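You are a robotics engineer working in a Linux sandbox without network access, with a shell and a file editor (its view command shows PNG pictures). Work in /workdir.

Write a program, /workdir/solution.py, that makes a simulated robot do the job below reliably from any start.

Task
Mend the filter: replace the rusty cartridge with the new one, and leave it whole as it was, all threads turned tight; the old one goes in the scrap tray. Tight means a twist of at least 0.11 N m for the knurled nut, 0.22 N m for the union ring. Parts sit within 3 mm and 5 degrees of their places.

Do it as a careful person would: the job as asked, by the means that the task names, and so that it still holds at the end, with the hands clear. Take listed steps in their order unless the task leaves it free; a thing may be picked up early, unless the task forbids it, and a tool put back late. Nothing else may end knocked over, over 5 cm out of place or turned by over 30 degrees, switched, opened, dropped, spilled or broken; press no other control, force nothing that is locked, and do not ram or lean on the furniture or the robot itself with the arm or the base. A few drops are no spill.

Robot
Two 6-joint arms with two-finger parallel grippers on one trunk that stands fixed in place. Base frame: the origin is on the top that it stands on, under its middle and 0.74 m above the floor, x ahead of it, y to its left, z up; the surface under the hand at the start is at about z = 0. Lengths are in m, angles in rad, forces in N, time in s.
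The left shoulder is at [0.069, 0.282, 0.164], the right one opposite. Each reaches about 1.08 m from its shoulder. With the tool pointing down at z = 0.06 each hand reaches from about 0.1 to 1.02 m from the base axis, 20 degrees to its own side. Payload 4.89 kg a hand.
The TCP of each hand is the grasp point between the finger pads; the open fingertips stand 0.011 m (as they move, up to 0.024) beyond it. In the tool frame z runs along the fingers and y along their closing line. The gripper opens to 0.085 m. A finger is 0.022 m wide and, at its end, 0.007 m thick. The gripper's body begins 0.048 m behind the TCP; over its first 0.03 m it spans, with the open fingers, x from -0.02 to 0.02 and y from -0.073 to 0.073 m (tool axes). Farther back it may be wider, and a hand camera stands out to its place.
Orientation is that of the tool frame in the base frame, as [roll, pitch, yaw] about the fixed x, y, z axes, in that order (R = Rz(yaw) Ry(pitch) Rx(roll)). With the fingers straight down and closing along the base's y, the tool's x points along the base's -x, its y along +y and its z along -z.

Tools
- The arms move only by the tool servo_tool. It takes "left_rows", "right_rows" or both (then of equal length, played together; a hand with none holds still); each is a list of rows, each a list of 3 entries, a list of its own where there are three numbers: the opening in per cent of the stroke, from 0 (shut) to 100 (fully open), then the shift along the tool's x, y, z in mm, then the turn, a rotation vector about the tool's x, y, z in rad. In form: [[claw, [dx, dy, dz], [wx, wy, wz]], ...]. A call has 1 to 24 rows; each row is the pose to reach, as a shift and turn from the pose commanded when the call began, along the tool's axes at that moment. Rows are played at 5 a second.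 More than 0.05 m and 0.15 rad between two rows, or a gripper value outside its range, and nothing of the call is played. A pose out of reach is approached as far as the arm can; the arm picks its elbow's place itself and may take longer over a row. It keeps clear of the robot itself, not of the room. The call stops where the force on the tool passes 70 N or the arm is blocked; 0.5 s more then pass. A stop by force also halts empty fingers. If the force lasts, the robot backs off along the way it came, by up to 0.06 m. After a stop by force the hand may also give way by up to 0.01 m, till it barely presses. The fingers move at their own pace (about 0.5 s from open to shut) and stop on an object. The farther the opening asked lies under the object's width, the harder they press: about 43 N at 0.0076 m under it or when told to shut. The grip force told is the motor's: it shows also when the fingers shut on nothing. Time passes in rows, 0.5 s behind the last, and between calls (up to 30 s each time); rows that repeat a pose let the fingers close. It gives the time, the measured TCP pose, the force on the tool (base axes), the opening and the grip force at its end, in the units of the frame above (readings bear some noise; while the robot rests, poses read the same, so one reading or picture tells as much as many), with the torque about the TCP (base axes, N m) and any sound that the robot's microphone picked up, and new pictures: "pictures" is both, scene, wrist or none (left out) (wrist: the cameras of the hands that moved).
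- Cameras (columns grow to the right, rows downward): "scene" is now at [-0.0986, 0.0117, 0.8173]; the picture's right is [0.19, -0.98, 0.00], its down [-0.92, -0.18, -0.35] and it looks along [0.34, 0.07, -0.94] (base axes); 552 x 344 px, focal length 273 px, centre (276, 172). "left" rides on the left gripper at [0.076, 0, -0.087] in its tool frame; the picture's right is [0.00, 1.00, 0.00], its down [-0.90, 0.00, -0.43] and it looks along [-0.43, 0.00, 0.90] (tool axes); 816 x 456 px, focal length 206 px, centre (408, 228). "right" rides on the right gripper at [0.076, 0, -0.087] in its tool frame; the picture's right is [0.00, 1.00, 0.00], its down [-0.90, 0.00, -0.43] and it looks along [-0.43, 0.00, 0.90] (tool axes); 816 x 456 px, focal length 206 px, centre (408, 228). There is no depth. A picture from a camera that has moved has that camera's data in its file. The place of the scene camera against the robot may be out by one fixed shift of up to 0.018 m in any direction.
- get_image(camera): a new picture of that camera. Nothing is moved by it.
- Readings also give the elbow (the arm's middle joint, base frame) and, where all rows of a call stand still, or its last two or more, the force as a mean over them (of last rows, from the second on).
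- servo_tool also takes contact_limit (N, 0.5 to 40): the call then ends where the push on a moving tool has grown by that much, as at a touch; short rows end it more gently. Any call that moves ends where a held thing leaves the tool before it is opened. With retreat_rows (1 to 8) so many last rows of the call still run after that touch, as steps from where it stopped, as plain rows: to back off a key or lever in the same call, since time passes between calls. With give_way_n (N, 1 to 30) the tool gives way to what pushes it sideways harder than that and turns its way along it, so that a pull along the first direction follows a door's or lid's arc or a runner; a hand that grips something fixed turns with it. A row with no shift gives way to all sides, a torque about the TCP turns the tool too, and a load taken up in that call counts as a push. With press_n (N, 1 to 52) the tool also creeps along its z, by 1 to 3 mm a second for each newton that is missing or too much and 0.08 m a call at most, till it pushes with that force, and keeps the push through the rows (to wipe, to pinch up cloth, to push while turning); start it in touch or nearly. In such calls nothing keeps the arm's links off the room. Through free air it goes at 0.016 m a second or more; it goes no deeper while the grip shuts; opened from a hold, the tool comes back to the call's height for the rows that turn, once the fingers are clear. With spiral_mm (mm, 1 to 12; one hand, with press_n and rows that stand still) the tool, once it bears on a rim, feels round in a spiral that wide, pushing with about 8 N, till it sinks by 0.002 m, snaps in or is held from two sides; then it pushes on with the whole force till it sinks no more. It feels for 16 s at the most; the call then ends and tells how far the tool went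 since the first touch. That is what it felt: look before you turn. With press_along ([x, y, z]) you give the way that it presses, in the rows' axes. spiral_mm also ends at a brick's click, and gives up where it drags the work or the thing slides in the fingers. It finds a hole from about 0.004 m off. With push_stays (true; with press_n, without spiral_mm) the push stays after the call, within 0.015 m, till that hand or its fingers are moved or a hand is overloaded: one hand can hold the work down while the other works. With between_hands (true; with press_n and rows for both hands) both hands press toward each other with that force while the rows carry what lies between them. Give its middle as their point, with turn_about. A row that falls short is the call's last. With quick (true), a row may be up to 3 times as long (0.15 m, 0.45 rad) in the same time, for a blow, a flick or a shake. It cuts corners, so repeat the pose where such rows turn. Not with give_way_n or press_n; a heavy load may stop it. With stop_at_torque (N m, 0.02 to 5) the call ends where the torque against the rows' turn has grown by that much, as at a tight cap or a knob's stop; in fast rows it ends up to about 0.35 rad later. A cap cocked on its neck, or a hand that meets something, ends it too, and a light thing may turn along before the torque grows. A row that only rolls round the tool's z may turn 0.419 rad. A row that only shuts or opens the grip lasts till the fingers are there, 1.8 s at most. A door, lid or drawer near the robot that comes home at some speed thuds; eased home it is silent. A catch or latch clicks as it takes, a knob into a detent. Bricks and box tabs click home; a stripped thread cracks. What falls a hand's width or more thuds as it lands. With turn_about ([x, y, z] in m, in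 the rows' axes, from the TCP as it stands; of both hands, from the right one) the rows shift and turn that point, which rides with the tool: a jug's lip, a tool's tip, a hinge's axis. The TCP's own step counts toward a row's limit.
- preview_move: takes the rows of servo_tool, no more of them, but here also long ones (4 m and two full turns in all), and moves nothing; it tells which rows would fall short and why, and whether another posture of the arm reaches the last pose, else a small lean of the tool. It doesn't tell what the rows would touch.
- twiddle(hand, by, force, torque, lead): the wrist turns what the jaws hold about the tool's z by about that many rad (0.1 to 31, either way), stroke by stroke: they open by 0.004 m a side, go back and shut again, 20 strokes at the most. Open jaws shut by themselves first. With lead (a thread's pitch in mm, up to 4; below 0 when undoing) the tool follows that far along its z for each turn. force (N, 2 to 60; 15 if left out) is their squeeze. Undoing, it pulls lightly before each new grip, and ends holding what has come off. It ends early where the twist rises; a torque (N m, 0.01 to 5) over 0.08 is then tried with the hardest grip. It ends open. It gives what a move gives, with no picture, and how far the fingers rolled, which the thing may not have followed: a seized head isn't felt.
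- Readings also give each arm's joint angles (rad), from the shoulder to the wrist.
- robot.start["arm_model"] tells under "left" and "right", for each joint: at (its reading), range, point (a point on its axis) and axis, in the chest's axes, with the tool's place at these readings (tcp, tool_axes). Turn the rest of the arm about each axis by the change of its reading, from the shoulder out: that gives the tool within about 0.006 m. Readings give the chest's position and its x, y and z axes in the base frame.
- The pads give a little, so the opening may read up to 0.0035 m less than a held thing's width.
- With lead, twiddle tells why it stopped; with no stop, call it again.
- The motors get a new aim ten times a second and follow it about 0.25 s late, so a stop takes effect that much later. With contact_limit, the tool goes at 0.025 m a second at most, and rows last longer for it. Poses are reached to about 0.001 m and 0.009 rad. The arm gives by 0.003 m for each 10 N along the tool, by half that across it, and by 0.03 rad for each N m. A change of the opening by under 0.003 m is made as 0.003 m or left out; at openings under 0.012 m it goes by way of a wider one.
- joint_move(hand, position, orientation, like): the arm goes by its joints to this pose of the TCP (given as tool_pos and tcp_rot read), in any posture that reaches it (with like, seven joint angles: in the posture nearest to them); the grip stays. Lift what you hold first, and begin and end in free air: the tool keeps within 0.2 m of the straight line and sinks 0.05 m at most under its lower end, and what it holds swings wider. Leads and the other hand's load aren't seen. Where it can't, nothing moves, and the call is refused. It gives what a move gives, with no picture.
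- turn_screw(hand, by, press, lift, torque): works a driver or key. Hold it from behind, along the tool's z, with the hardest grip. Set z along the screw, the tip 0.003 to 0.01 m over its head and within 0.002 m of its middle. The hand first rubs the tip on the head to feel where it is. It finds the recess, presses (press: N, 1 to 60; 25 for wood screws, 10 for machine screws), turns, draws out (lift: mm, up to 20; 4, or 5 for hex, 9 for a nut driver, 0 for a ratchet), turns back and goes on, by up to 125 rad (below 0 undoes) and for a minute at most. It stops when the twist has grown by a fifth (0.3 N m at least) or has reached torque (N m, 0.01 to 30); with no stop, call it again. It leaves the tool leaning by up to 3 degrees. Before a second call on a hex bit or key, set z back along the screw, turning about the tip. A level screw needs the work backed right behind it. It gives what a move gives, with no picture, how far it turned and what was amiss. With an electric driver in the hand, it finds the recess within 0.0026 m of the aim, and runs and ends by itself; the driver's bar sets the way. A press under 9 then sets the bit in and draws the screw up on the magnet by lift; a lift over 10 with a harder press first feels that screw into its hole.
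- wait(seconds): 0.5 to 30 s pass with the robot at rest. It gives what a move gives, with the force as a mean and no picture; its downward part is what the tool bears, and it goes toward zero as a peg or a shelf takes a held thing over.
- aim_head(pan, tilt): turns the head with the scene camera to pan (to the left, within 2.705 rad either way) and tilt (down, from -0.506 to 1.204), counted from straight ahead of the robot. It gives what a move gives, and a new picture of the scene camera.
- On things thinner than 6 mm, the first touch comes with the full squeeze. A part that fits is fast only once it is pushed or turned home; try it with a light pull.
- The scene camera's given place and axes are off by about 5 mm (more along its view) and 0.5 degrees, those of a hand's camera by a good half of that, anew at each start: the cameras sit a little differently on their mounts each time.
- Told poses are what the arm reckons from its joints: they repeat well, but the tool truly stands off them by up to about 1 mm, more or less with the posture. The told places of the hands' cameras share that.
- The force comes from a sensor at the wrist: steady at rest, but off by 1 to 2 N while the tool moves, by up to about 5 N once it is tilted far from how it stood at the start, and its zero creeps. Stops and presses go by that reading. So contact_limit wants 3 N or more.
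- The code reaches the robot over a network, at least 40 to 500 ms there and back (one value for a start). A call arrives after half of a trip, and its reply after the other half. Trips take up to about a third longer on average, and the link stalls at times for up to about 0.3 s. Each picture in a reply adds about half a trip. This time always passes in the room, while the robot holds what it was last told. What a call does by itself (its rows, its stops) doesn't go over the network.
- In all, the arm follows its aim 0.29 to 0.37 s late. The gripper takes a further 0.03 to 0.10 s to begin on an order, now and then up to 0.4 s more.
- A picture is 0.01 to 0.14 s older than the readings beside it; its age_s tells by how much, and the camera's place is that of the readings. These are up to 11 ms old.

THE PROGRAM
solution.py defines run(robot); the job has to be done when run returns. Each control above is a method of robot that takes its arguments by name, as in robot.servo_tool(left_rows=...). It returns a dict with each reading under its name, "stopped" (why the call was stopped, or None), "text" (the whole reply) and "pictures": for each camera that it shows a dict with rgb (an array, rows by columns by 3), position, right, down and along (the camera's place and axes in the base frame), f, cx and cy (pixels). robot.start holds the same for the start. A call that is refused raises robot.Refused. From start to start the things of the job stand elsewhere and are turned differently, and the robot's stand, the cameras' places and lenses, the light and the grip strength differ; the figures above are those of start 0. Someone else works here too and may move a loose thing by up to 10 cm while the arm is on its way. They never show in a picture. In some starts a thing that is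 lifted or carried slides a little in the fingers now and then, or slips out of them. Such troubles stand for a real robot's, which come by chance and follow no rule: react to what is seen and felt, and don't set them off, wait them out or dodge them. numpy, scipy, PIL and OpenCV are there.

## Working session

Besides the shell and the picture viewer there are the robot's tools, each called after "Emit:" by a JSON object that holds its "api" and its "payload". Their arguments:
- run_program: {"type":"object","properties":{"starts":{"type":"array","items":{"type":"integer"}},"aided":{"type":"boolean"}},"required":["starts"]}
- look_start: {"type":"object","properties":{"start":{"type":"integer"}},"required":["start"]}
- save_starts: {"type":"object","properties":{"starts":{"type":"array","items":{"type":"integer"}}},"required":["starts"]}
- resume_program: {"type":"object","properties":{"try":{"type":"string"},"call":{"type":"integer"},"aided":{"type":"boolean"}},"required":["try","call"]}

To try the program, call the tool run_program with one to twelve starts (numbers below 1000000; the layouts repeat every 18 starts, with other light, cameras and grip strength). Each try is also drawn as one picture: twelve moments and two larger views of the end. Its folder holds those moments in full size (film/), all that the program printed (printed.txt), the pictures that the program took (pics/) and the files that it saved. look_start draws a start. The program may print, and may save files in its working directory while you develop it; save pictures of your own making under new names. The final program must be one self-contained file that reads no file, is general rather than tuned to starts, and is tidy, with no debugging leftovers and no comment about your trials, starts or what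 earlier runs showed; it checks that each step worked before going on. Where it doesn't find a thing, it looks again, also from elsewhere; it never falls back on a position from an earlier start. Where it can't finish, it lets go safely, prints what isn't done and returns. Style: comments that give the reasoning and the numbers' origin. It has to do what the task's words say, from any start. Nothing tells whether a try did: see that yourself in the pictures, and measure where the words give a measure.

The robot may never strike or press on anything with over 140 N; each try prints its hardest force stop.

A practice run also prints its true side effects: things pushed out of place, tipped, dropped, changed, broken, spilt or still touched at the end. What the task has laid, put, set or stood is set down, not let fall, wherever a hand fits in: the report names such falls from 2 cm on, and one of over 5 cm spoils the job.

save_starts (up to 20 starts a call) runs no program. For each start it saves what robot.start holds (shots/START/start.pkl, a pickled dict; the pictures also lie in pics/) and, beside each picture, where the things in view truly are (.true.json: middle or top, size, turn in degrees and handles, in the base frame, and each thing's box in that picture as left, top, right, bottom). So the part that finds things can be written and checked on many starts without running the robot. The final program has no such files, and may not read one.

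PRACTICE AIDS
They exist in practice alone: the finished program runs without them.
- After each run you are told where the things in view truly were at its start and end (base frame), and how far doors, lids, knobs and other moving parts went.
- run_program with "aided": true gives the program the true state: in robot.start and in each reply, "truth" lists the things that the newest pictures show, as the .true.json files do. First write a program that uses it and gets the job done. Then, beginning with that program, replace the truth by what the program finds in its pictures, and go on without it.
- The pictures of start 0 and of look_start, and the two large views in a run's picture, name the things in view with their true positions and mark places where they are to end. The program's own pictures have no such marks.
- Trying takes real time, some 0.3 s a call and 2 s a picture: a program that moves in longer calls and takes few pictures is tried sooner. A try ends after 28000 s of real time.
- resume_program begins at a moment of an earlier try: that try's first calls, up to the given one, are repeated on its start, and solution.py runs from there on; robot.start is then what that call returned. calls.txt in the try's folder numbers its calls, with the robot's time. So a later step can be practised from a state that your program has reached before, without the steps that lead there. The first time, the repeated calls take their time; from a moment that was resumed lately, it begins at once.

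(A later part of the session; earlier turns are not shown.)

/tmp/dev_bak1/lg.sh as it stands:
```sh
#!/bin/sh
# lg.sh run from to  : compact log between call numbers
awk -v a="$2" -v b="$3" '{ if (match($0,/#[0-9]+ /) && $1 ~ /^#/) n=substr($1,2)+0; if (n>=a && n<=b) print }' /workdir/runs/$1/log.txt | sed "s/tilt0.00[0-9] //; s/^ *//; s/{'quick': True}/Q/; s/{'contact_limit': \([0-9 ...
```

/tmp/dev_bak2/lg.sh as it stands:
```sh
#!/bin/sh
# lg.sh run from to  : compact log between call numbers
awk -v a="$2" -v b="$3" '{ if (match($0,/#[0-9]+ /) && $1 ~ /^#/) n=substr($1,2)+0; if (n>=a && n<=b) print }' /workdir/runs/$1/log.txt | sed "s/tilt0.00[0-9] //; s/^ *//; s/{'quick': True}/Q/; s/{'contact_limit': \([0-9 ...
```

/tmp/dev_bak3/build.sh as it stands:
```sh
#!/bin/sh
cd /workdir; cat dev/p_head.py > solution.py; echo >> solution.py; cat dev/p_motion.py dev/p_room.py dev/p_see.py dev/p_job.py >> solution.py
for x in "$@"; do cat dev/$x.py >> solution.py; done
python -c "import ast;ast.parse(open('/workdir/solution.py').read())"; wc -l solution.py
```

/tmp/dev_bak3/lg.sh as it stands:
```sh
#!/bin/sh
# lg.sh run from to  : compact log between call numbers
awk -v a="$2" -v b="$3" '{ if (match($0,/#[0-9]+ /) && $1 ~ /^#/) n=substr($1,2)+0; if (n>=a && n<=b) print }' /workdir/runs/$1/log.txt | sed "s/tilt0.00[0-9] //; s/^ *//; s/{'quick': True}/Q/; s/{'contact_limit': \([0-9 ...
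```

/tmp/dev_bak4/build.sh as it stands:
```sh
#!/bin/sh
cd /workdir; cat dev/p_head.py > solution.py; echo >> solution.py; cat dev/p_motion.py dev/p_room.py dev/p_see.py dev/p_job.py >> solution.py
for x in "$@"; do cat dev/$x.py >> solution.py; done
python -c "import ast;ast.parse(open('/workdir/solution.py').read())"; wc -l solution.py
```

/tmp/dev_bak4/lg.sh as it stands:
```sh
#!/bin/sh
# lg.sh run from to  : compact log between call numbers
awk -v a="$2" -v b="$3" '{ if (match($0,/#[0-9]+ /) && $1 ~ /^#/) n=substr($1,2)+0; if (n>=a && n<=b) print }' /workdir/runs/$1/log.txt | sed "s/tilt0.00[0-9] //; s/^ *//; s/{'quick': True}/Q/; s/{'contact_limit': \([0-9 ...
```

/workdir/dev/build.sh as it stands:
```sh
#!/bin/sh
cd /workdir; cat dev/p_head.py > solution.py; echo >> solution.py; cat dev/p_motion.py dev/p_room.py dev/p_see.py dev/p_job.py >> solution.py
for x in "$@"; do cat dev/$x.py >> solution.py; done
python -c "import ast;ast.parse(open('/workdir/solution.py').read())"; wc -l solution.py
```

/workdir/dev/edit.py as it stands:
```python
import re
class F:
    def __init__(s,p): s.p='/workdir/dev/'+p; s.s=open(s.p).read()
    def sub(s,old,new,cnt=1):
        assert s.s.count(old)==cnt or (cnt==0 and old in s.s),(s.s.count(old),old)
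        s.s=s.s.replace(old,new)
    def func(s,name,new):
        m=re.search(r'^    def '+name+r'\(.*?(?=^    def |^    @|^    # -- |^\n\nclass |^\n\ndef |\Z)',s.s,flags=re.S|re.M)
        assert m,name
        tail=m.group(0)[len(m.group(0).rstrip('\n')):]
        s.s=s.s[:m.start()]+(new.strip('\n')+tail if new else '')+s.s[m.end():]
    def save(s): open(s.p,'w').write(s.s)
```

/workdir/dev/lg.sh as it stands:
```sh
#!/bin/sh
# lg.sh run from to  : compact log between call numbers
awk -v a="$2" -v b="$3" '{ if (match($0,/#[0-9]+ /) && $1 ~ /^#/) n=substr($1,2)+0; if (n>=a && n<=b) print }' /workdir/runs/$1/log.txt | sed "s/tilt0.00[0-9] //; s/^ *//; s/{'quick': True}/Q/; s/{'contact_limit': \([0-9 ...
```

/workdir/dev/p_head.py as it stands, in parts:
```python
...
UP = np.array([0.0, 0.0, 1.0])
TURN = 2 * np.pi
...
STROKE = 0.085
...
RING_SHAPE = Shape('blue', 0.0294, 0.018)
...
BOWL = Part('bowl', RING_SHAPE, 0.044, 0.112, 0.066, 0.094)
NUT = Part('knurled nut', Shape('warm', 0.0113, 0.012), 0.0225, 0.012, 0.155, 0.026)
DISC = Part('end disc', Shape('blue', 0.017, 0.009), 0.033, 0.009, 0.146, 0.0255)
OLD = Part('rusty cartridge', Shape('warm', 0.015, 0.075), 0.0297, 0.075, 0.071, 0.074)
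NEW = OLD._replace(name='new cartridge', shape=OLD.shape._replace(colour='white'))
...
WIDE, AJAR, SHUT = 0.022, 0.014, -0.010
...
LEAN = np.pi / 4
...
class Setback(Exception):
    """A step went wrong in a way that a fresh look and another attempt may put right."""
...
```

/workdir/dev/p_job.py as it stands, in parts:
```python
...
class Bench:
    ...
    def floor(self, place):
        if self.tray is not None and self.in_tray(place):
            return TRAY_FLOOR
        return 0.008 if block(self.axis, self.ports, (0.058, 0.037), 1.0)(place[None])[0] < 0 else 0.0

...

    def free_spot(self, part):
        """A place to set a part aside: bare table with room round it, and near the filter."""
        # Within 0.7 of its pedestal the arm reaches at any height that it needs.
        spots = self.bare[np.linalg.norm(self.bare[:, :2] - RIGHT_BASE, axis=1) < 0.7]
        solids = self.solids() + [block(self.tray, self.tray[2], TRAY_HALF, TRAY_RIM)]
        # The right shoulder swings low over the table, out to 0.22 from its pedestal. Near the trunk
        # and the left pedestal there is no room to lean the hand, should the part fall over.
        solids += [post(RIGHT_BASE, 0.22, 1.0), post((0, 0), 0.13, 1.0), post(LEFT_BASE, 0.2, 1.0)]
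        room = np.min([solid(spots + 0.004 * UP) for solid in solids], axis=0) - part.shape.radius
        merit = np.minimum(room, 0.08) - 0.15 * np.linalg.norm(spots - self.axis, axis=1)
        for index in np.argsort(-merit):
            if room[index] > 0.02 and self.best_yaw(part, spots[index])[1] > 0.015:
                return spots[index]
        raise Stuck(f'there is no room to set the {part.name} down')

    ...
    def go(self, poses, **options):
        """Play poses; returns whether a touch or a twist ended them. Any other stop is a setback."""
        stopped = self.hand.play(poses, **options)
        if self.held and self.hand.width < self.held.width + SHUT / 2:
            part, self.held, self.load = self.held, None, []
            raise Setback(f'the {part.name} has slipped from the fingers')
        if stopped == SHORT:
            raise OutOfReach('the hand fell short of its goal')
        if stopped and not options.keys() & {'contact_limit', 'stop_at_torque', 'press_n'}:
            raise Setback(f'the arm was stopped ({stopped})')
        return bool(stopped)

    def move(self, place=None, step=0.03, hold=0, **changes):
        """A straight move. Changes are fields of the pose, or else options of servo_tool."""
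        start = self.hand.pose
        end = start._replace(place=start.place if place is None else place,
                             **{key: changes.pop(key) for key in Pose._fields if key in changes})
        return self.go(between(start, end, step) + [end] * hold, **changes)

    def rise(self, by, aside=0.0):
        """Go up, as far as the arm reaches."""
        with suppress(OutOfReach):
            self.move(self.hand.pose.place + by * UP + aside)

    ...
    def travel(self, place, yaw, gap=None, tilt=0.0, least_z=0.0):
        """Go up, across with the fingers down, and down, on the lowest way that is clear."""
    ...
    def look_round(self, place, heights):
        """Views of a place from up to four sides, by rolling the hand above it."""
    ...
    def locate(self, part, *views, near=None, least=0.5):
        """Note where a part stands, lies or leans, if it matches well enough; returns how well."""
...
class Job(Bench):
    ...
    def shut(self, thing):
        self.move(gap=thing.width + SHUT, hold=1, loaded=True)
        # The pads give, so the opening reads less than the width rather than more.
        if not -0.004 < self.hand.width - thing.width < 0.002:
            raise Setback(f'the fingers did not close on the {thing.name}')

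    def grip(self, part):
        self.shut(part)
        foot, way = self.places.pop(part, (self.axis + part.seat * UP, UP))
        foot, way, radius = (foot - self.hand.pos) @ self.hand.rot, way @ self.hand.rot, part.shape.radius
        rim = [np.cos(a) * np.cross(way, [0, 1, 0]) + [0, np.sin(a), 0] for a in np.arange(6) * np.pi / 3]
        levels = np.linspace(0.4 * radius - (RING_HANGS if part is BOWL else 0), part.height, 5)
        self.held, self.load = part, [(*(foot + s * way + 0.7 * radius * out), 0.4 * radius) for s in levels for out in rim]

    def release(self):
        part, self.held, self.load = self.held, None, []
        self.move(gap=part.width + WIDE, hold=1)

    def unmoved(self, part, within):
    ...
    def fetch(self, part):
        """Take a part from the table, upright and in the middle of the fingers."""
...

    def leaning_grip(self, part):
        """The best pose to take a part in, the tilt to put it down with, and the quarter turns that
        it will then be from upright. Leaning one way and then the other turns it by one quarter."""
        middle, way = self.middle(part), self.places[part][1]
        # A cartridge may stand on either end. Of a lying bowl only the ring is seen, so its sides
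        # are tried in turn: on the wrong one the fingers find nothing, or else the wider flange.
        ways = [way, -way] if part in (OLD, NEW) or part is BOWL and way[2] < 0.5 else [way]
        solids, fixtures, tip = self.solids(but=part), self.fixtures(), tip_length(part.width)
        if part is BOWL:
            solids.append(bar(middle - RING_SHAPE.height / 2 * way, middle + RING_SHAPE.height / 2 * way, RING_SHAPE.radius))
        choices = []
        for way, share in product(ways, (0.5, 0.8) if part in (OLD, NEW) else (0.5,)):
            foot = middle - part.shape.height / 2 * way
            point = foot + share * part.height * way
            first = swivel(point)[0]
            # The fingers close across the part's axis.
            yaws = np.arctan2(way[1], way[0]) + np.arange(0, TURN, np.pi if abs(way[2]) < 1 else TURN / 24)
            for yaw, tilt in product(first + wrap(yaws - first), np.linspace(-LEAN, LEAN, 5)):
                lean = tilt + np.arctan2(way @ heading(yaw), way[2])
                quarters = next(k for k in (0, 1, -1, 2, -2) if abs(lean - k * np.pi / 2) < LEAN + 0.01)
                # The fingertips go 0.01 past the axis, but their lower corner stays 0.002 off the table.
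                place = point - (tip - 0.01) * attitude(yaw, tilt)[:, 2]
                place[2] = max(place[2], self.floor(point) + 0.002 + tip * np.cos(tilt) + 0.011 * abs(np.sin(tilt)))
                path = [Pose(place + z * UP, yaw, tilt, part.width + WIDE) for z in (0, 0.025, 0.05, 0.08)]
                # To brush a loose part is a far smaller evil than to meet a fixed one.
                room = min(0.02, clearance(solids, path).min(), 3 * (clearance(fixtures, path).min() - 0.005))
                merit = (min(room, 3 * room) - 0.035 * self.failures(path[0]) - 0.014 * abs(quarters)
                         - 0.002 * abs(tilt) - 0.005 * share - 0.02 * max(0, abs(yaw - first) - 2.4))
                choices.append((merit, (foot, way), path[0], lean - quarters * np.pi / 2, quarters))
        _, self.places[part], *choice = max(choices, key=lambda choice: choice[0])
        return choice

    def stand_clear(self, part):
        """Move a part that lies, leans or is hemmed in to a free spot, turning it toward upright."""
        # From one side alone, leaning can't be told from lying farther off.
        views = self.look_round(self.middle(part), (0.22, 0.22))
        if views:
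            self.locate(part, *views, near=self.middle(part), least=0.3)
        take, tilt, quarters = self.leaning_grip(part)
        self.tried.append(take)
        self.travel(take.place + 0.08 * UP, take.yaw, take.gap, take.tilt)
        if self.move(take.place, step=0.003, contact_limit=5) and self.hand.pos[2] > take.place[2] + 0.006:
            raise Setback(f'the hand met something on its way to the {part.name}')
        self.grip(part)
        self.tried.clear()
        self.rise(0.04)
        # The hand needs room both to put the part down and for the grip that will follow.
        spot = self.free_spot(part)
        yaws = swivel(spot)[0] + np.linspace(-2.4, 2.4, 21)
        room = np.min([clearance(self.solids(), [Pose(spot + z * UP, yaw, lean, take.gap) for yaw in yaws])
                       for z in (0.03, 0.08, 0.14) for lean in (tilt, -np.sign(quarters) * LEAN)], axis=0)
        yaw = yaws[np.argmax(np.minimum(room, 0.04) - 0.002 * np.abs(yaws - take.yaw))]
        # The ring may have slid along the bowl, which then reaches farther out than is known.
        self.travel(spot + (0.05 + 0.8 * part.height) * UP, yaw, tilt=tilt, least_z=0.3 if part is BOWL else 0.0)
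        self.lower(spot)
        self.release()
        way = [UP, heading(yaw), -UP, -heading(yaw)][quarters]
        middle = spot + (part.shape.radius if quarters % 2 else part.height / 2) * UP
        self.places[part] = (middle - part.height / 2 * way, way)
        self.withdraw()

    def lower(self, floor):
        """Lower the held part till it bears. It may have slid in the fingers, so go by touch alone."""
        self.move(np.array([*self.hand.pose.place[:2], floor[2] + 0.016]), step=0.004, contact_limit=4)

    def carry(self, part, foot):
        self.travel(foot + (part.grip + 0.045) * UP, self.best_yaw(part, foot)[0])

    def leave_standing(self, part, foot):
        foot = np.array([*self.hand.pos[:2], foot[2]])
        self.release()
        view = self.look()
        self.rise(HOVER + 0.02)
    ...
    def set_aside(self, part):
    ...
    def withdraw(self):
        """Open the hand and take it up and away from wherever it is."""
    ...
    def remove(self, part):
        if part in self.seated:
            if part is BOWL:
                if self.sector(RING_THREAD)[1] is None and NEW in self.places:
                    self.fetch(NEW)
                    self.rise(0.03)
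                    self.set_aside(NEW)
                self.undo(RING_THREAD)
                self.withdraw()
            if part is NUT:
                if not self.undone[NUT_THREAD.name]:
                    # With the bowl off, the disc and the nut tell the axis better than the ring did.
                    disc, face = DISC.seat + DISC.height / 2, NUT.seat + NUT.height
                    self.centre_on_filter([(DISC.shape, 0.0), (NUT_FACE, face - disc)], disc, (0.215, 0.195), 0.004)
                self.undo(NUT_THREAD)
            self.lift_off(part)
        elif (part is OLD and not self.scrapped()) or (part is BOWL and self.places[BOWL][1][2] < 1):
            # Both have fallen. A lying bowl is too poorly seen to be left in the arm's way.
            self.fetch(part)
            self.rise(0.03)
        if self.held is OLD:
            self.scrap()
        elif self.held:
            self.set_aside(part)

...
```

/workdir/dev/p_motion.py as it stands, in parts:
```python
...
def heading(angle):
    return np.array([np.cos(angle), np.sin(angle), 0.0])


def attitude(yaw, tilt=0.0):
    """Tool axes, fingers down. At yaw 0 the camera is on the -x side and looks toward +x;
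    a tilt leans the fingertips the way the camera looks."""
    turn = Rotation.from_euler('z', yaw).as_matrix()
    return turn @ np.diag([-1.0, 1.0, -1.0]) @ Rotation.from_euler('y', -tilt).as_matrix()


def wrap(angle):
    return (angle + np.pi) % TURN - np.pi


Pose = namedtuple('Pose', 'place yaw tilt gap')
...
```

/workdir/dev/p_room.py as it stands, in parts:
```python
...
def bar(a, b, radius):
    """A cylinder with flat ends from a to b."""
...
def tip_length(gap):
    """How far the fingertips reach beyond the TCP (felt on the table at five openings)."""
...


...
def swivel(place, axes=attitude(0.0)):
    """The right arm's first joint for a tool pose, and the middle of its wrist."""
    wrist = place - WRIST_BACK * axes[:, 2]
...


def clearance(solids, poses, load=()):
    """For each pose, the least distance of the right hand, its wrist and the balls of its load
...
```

```bash
cd /workdir; f(){ dev/lg.sh $1 $2 $3 170 | grep -v 'picture\|^score\|on_filter\|^locate\|^fetch\|^recover\|^take_st\|^!!' | head -$4; }; f 024_start16 222 285 70 | grep -v 'p\[.* 2[1245][0-9]\.[0-9]\]'
```

```text
= knurled nut [173.2 102.4 14.0] 0.90  err [-0.8 -0.6 -2.0] (truth#222 tilt 0)
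#223 t453.3 r2  p[174.7 101.5 131.6] yaw2.619 w44.3/0 F[-0.1 -0.1 0.1] Tz-0.010 
stand_clear(knurled nut)
= knurled nut [174.1 101.4 14.0] 0.73  err [0.1 -1.6 -2.0] (truth#231 tilt 0)
leaning_grip(knurled nut) -> (([179.4 100.0 36.5],2.8798,0.3927,0.0445),0.3927,0) 
#232 t469.4 r5 Q p[179.5 100.5 117.1] yaw2.880 tilt0.388 w44.3/0 F[-0.6 0.8 -1.9] Tz0.010 
#233 t475.1 r24 CL5 p[180.1 100.0 45.9] yaw2.880 tilt0.389 w44.3/0 F[-0.3 0.2 -1.6] Tz0.000 
#234 t476.5 r3 CL5 p[179.1 100.1 36.2] yaw2.880 tilt0.389 w44.3/0 F[-1.0 0.9 -1.8] Tz0.040 
#235 t477.8 r2  p[179.2 100.1 36.4] yaw2.880 tilt0.389 w22.9/40 F[-0.9 1.0 -1.3] Tz0.030 
#236 t479.3 r2  p[179.6 99.7 76.8] yaw2.879 tilt0.396 w12.4/0 F[-0.3 -0.1 -2.0] Tz-0.030 STOP2 the held thing left the tool; the commanded pose is now the measured one
>> Setback: the knurled nut has slipped from the fingers.
= new cartridge [76.8 63.8 37.5] 0.87  err [-0.2 -3.2 -0.5] (truth#240 tilt 0)
= knurled nut [349.7 84.6 11.3] 0.88 LYING [0.00 1.00 0.00] err [2.7 -3.4 0.3] (truth#240 tilt 90)
#241 t490.8 r11 Q p[239.8 -80.3 339.3] yaw-0.002 w60.8/0 F[0.5 -0.3 0.1] Tz0.000 
= bowl [309.1 -60.3 9.0] 0.99  err [0.1 -2.3 0.0] (truth#242 tilt 0)
stand_clear(knurled nut)
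= knurled nut [347.9 86.4 11.3] 0.94 LYING [0.00 1.00 0.00] err [0.9 -1.6 0.3] (truth#250 tilt 90)
leaning_grip(knurled nut) -> (([347.9 76.5 26.8],1.5708,0.7854,0.0445),0.7854,1) 
#251 t504.9 r10 Q p[347.2 76.3 107.2] yaw1.569 tilt0.779 w45.0/0 F[1.7 0.8 -0.6] Tz0.140 
#252 t509.7 r24 CL5 p[348.0 76.3 54.6] yaw1.573 tilt0.784 w45.0/0 F[1.7 0.4 -1.2] Tz0.140 STOP20 changed by as much as was asked; the commanded pose now lies on the row's
>> Setback: the hand met something on its way to the knurled nut.
= new cartridge [76.8 63.8 37.5] 0.86  err [-0.2 -3.2 -0.5] (truth#256 tilt 0)
= knurled nut [349.9 84.6 11.3] 0.88 LYING [0.00 1.00 0.00] err [1.9 -3.4 0.3] (truth#256 tilt 90)
#257 t521.5 r11 Q p[239.9 -79.9 339.3] yaw0.001 w60.8/0 F[0.0 0.5 -0.7] Tz0.010 
= bowl [309.0 -60.4 9.0] 1.00  err [-0.0 -2.4 0.0] (truth#258 tilt 0)
stand_clear(knurled nut)
= knurled nut [350.4 86.5 11.3] 0.91 LYING [0.00 1.00 0.00] err [2.4 -1.5 0.3] (truth#266 tilt 90)
leaning_grip(knurled nut) -> (([350.4 76.5 26.8],-1.5708,-0.7854,0.0445),-0.7854,-1) 
#267 t537.0 r20 Q p[349.9 76.8 106.6] yaw-1.573 tilt0.780 w45.0/0 F[1.7 0.4 -2.0] Tz0.140 
#268 t541.6 r24 CL5 p[350.8 76.6 55.9] yaw-1.570 tilt0.782 w45.0/0 F[1.7 0.6 -1.4] Tz0.170 STOP19 changed by as much as was asked; the commanded pose now lies on the row'
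>> Setback: the hand met something on its way to the knurled nut.
#271 t549.4 r11 Q p[139.9 149.4 239.8] yaw1.573 w60.8/0 F[-0.2 0.3 -0.5] Tz0.000 
= new cartridge [77.1 63.7 37.5] 0.85  err [0.1 -3.3 -0.5] (truth#272 tilt 0)
= knurled nut [350.0 84.5 11.3] 0.88 LYING [0.00 1.00 0.00] err [2.0 -3.5 0.3] (truth#272 tilt 90)
#273 t554.6 r11 Q p[239.1 -80.3 339.8] yaw-0.004 w60.8/0 F[-0.1 0.1 0.0] Tz-0.010 
= bowl [309.0 -60.4 9.0] 1.00  err [-0.0 -2.4 0.0] (truth#274 tilt 0)
stand_clear(knurled nut)
= knurled nut [350.4 86.3 11.3] 0.89 LYING [0.00 1.00 0.00] err [2.4 -1.7 0.3] (truth#282 tilt 90)
leaning_grip(knurled nut) -> (([350.4 80.9 28.5],1.5708,0.3927,0.0445),0.3927,1) 
#283 t568.3 r9 Q p[350.3 80.2 108.2] yaw1.566 tilt0.393 w45.0/0 F[0.7 -0.4 -0.7] Tz0.030 
#284 t573.0 r24 CL5 p[350.2 81.4 57.0] yaw1.567 tilt0.393 w45.0/0 F[1.3 -0.2 -1.1] Tz0.070 STOP20 changed by as much as was asked; the commanded pose now lies on the row'
>> Setback: the hand met something on its way to the knurled nut.
```

```bash
cd /workdir/dev; python - <<'E'
from edit import F
f=F('p_job.py')
f.sub('''    def free_spot(self, part):
        """A place to set a part aside: bare table with room round it, and near the filter."""''',
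'''    def free_spot(self, part, enough=0.08):
        """A place to set a part aside: bare table with room round it, and near the filter."""''')
f.sub("merit = np.minimum(room, 0.08) - 0.15","merit = np.minimum(room, enough) - 0.15")
f.sub("if self.held and self.hand.width < self.held.width + SHUT / 2:","if self.held and self.hand.width < self.hand.pose.gap - SHUT / 2:")
f.sub('''    def grip(self, part):
        self.shut(part)
''','''    def grip(self, part, width=None):
        self.shut(part._replace(width=width or part.width))
''')
f.func('release','''    def release(self):
        self.held, self.load = None, []
        self.move(gap=min(STROKE, self.hand.width + WIDE), hold=1)
''')
f.func('leaning_grip','''    def leaning_grip(self, part):
        """The best pose to take a part in, its width there, and the tilt to put it down with.
        Leaning one way and then the other turns it by a quarter toward upright."""
        middle, way = self.middle(part), self.places[part][1]
        # A cartridge may stand on either end. Of a lying bowl only the ring is seen, so its sides
        # are tried in turn: on the wrong one the fingers find nothing, or else the wider flange.
        ways = [way, -way] if part in (OLD, NEW) or part is BOWL and way[2] < 0.5 else [way]
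        # A grip: the part's way, how far along it, the width, and the yaw counted from its bearing.
        grips = list(product(ways, (0.5,) if part in (NUT, DISC) else (0.5, 0.8), [part.width],
                             np.arange(0, TURN, np.pi if abs(way[2]) < 1 else TURN / 24)))
        if way[2] == 0 and part.height < STROKE:
            # What has rolled against something can still be taken by its ends.
            grips += [(way, 0.5, part.height, turn) for turn in (-np.pi / 2, np.pi / 2)]
        solids, fixtures, choices = self.solids(but=part), self.fixtures(), []
        if part is BOWL:
            solids.append(bar(middle - RING_SHAPE.height / 2 * way, middle + RING_SHAPE.height / 2 * way, RING_SHAPE.radius))
        for (way, share, width, turn), tilt in product(grips, np.linspace(-LEAN, LEAN, 5)):
            foot, tip = middle - part.shape.height / 2 * way, tip_length(width)
            point = foot + share * part.height * way
            first = swivel(point)[0]
            yaw = first + wrap(np.arctan2(way[1], way[0]) + turn - first)
            # Once put down, the part will be so many quarter turns from upright.
            lean = tilt + np.arctan2(way @ heading(yaw), way[2]) if width == part.width else np.pi
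            quarters = next(k for k in (0, 1, -1, 2, -2) if abs(lean - k * np.pi / 2) < LEAN + 0.01)
            # The fingertips go 0.01 past the axis, but their lower corner stays 0.002 off the table.
            place = point - (tip - 0.01) * attitude(yaw, tilt)[:, 2]
            place[2] = max(place[2], self.floor(point) + 0.002 + tip * np.cos(tilt) + 0.011 * abs(np.sin(tilt)))
            path = [Pose(place + z * UP, yaw, tilt, min(STROKE, width + WIDE)) for z in (0, 0.025, 0.05, 0.08)]
            # To brush a loose part is a far smaller evil than to meet a fixed one.
            room = min(0.02, clearance(solids, path).min(), 3 * (clearance(fixtures, path).min() - 0.005))
            merit = (min(room, 3 * room) - 0.035 * self.failures(path[0]) - 0.014 * abs(quarters)
                     - 0.002 * abs(tilt) - 0.005 * share - 0.02 * max(0, abs(yaw - first) - 2.4))
            choices.append((merit, (foot, way), path[0], width, lean - quarters * np.pi / 2))
        _, self.places[part], *choice = max(choices, key=lambda choice: choice[0])
        return choice
''')
f.func('stand_clear','''    def stand_clear(self, part):
        """Move a part that lies, leans or is hemmed in to a free spot, turning it toward upright."""
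        # From one side alone, leaning can't be told from lying farther off.
        views = self.look_round(self.middle(part), (0.22, 0.22))
        if views:
            self.locate(part, *views, near=self.middle(part), least=0.3)
        take, width, tilt = self.leaning_grip(part)
        failures, way = self.failures(take), self.places[part][1]
        for other, (foot, upright) in self.places.items():
            if failures and way[2] < 1 == upright[2] and np.linalg.norm((foot - take.place)[:2]) < 0.09:
                return self.shift(other)
        self.tried.append(take)
        self.travel(take.place + 0.08 * UP, take.yaw, take.gap, take.tilt)
        # After a touch, a firmer finger may nudge its way in between the part and what it lies against.
        touched = self.move(take.place, step=0.003, contact_limit=12 if failures else 5)
        if touched and self.hand.pos[2] > take.place[2] + 0.006:
            raise Setback(f'the hand met something on its way to the {part.name}')
        # To find nothing there counts for more than a touch.
        self.tried += [take] * 3
        self.grip(part, width)
        self.tried.clear()
        self.rise(0.04)
        # The hand needs room both to put the part down and for the leaning grip that may follow.
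        spot = self.free_spot(part, enough=0.14)
        yaws = swivel(spot)[0] + np.linspace(-2.4, 2.4, 21)
        room = np.min([clearance(self.solids(), [Pose(spot + z * UP, yaw, lean, take.gap) for yaw in yaws])
                       for z in (0.03, 0.08, 0.14) for lean in (-LEAN, 0.0, LEAN)], axis=0)
        yaw = yaws[np.argmax(np.minimum(room, 0.04) - 0.002 * np.abs(yaws - take.yaw))]
        # The ring may have slid along the bowl, which then reaches farther out than is known.
        self.travel(spot + (0.05 + 0.8 * part.height) * UP, yaw, tilt=tilt, least_z=0.3 if part is BOWL else 0.0)
        self.lower(spot)
        self.release()
        way = np.round(attitude(yaw, tilt) @ attitude(take.yaw, take.tilt).T @ way, 6)
        middle = spot + (part.height / 2 if way[2] else part.shape.radius) * UP
        self.places[part] = (middle - part.height / 2 * way, way)
        self.withdraw()

    def shift(self, part):
        """Move a part that is in the way to a free spot."""
        self.fetch(part)
        self.rise(0.03)
        self.set_aside(part)
''')
f.sub("""                    self.fetch(NEW)
                    self.rise(0.03)
                    self.set_aside(NEW)
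""","""                    self.shift(NEW)
""")
f.save()
E
./build.sh shim droptest; cat shim.py | head -80
```

```text
1516 solution.py


# ======================= DEV SHIM (not in the final program) =======================
import pickle as _pk, traceback as _tb, time as _time, functools as _ft
np.set_printoptions(precision=4, suppress=True, linewidth=200)
_LOG = open('log.txt', 'w')
_ST = {'n': 0, 'depth': 0, 't': 0.0, 'truth': {}, 'pic': 0}
_NAMES = {'bowl': 'union ring', 'knurled nut': 'knurled nut', 'end disc': 'end disc', 'rusty cartridge': 'rusty cartridge', 'new cartridge': 'new cartridge'}
def _log(*a):
    print('  ' * _ST['depth'] + ' '.join(str(x) for x in a), file=_LOG, flush=True)
def _f(v, k=1000, d=1):
    return '[' + ' '.join(f'{k * x:.{d}f}' for x in v) + ']'
def _short(a):
    if isinstance(a, (Part, Thread)): return a.name
    if isinstance(a, View): return f'view{getattr(a, "no", "")}'
    if isinstance(a, np.ndarray): return _f(a.ravel()[:4])
    if isinstance(a, (float, np.floating)): return f'{a:.4f}'
    if isinstance(a, Shape): return a.colour
    if isinstance(a, (list, tuple)): return '(' + ','.join(_short(x) for x in a[:6]) + ')'
    if callable(a): return 'f'
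    return str(a)[:40]
class _Logged:
    def __init__(self, robot):
        self._r, self.start, self.Refused = robot, robot.start, robot.Refused
        self._rec = open('replies.pkl', 'wb')
        self._save(robot.start)
    def _save(self, r):
        for t in r.get('truth') or []: _ST['truth'][t['name']] = dict(t, at=_ST['n'])
        _pk.dump({k: ({c: {a: b for a, b in p.items() if a != 'rgb'} for c, p in v.items()} if k == 'pictures' and v else v) for k, v in r.items()}, self._rec)
        self._rec.flush()
    def __getattr__(self, name):
        fn = getattr(self._r, name)
        def call(**k):
            try:
                r = fn(**k)
            except self.Refused as e:
                _log('REFUSED', name, e, k); raise
            _ST['n'] += 1
            self._save(r)
            if name == 'get_image':
                _ST['pic'] += 1
                _log(f'#{_ST["n"]} picture {_ST["pic"]}')
                return r
            h = 'left' if 'left_rows' in k else 'right'
            rows = k.get(h + '_rows') or []
            opts = {a: (round(b, 3) if isinstance(b, float) else b) for a, b in k.items() if not a.endswith('_rows')}
            R = Rotation.from_euler('xyz', r[h + '_tcp_rot']).as_matrix()
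            sound = [l for l in r['text'].split('\n') if 'sound' in l.lower() or 'heard' in l.lower()]
            _log(f'#{_ST["n"]} t{r["time"]:.1f} {h[0]}{len(rows)} {opts or ""} p{_f(r[h + "_tool_pos"])} yaw{np.arctan2(-R[0, 1], R[1, 1]):.3f} tilt{np.arccos(min(1, -R[2, 2])):.3f} w{1000 * r[h + "_grip_width"]:.1f}/{r[h + "_grip_force"]:.0f}',
                 f'F{_f(r.get(h + "_mean force") or r[h + "_contact_force"], 1)} Tz{r[h + "_ft_torque"][2]:.3f}', r['stopped'] or '', *sound)
            _ST['t'] = r['time']
            return r
        return call
def _trace(cls, name, after=None, quiet=False):
    fn = getattr(cls, name) if cls else globals()[name]
    @_ft.wraps(fn)
    def wrapped(*a, **k):
        text = f'{name}(' + ', '.join([_short(x) for x in a[1 if cls else 0:]] + [f'{p}={_short(q)}' for p, q in k.items()]) + ')'
        if not quiet: _log(text)
        _ST['depth'] += not quiet; c = _time.process_time()
        try:
            out = fn(*a, **k)
        except (Setback, Stuck) as e:
            if not getattr(e, 'told', False): _log('!!', type(e).__name__, e); e.told = True
            raise
        finally:
            _ST['depth'] -= not quiet
        c = _time.process_time() - c
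        if out is not None or quiet: _log((text if quiet else f'{name}') + ' ->', _short(out), f'cpu{c:.1f}' if c > 0.5 and quiet else '')
        if after: after(out, *a, **k)
        return out
    setattr(cls, name, wrapped) if cls else globals().__setitem__(name, wrapped)
def _after_locate(out, job, part, *a, **k):
    t = _ST['truth'].get(_NAMES[part.name])
    if out:
        foot, way = job.places[part]
        c = foot + way * part.shape.height / 2
        _log('  =', part.name, _f(c), f'{out:.2f}', '' if way[2] == 1 else f'LYING {_f(way, 1, 2)}', f'err {_f(c - t["centre"])} (truth#{t["at"]} tilt {t["tilt"]})' if t else '')
def _after_axis(out, job, *a, **k):
    t = _ST['truth'].get('rusty cartridge')
```

```bash
cd /workdir; python dev/mkdrop.py "{0:'bowl',3:'bowl',4:'bowl',6:'bowl',15:'bowl',13:'new',12:'bowl',16:'nut',8:'new',17:'rusty',1:'bowl',9:'new'}" 400 3; dev/build.sh shim droptest
```

```text
1516 solution.py
```

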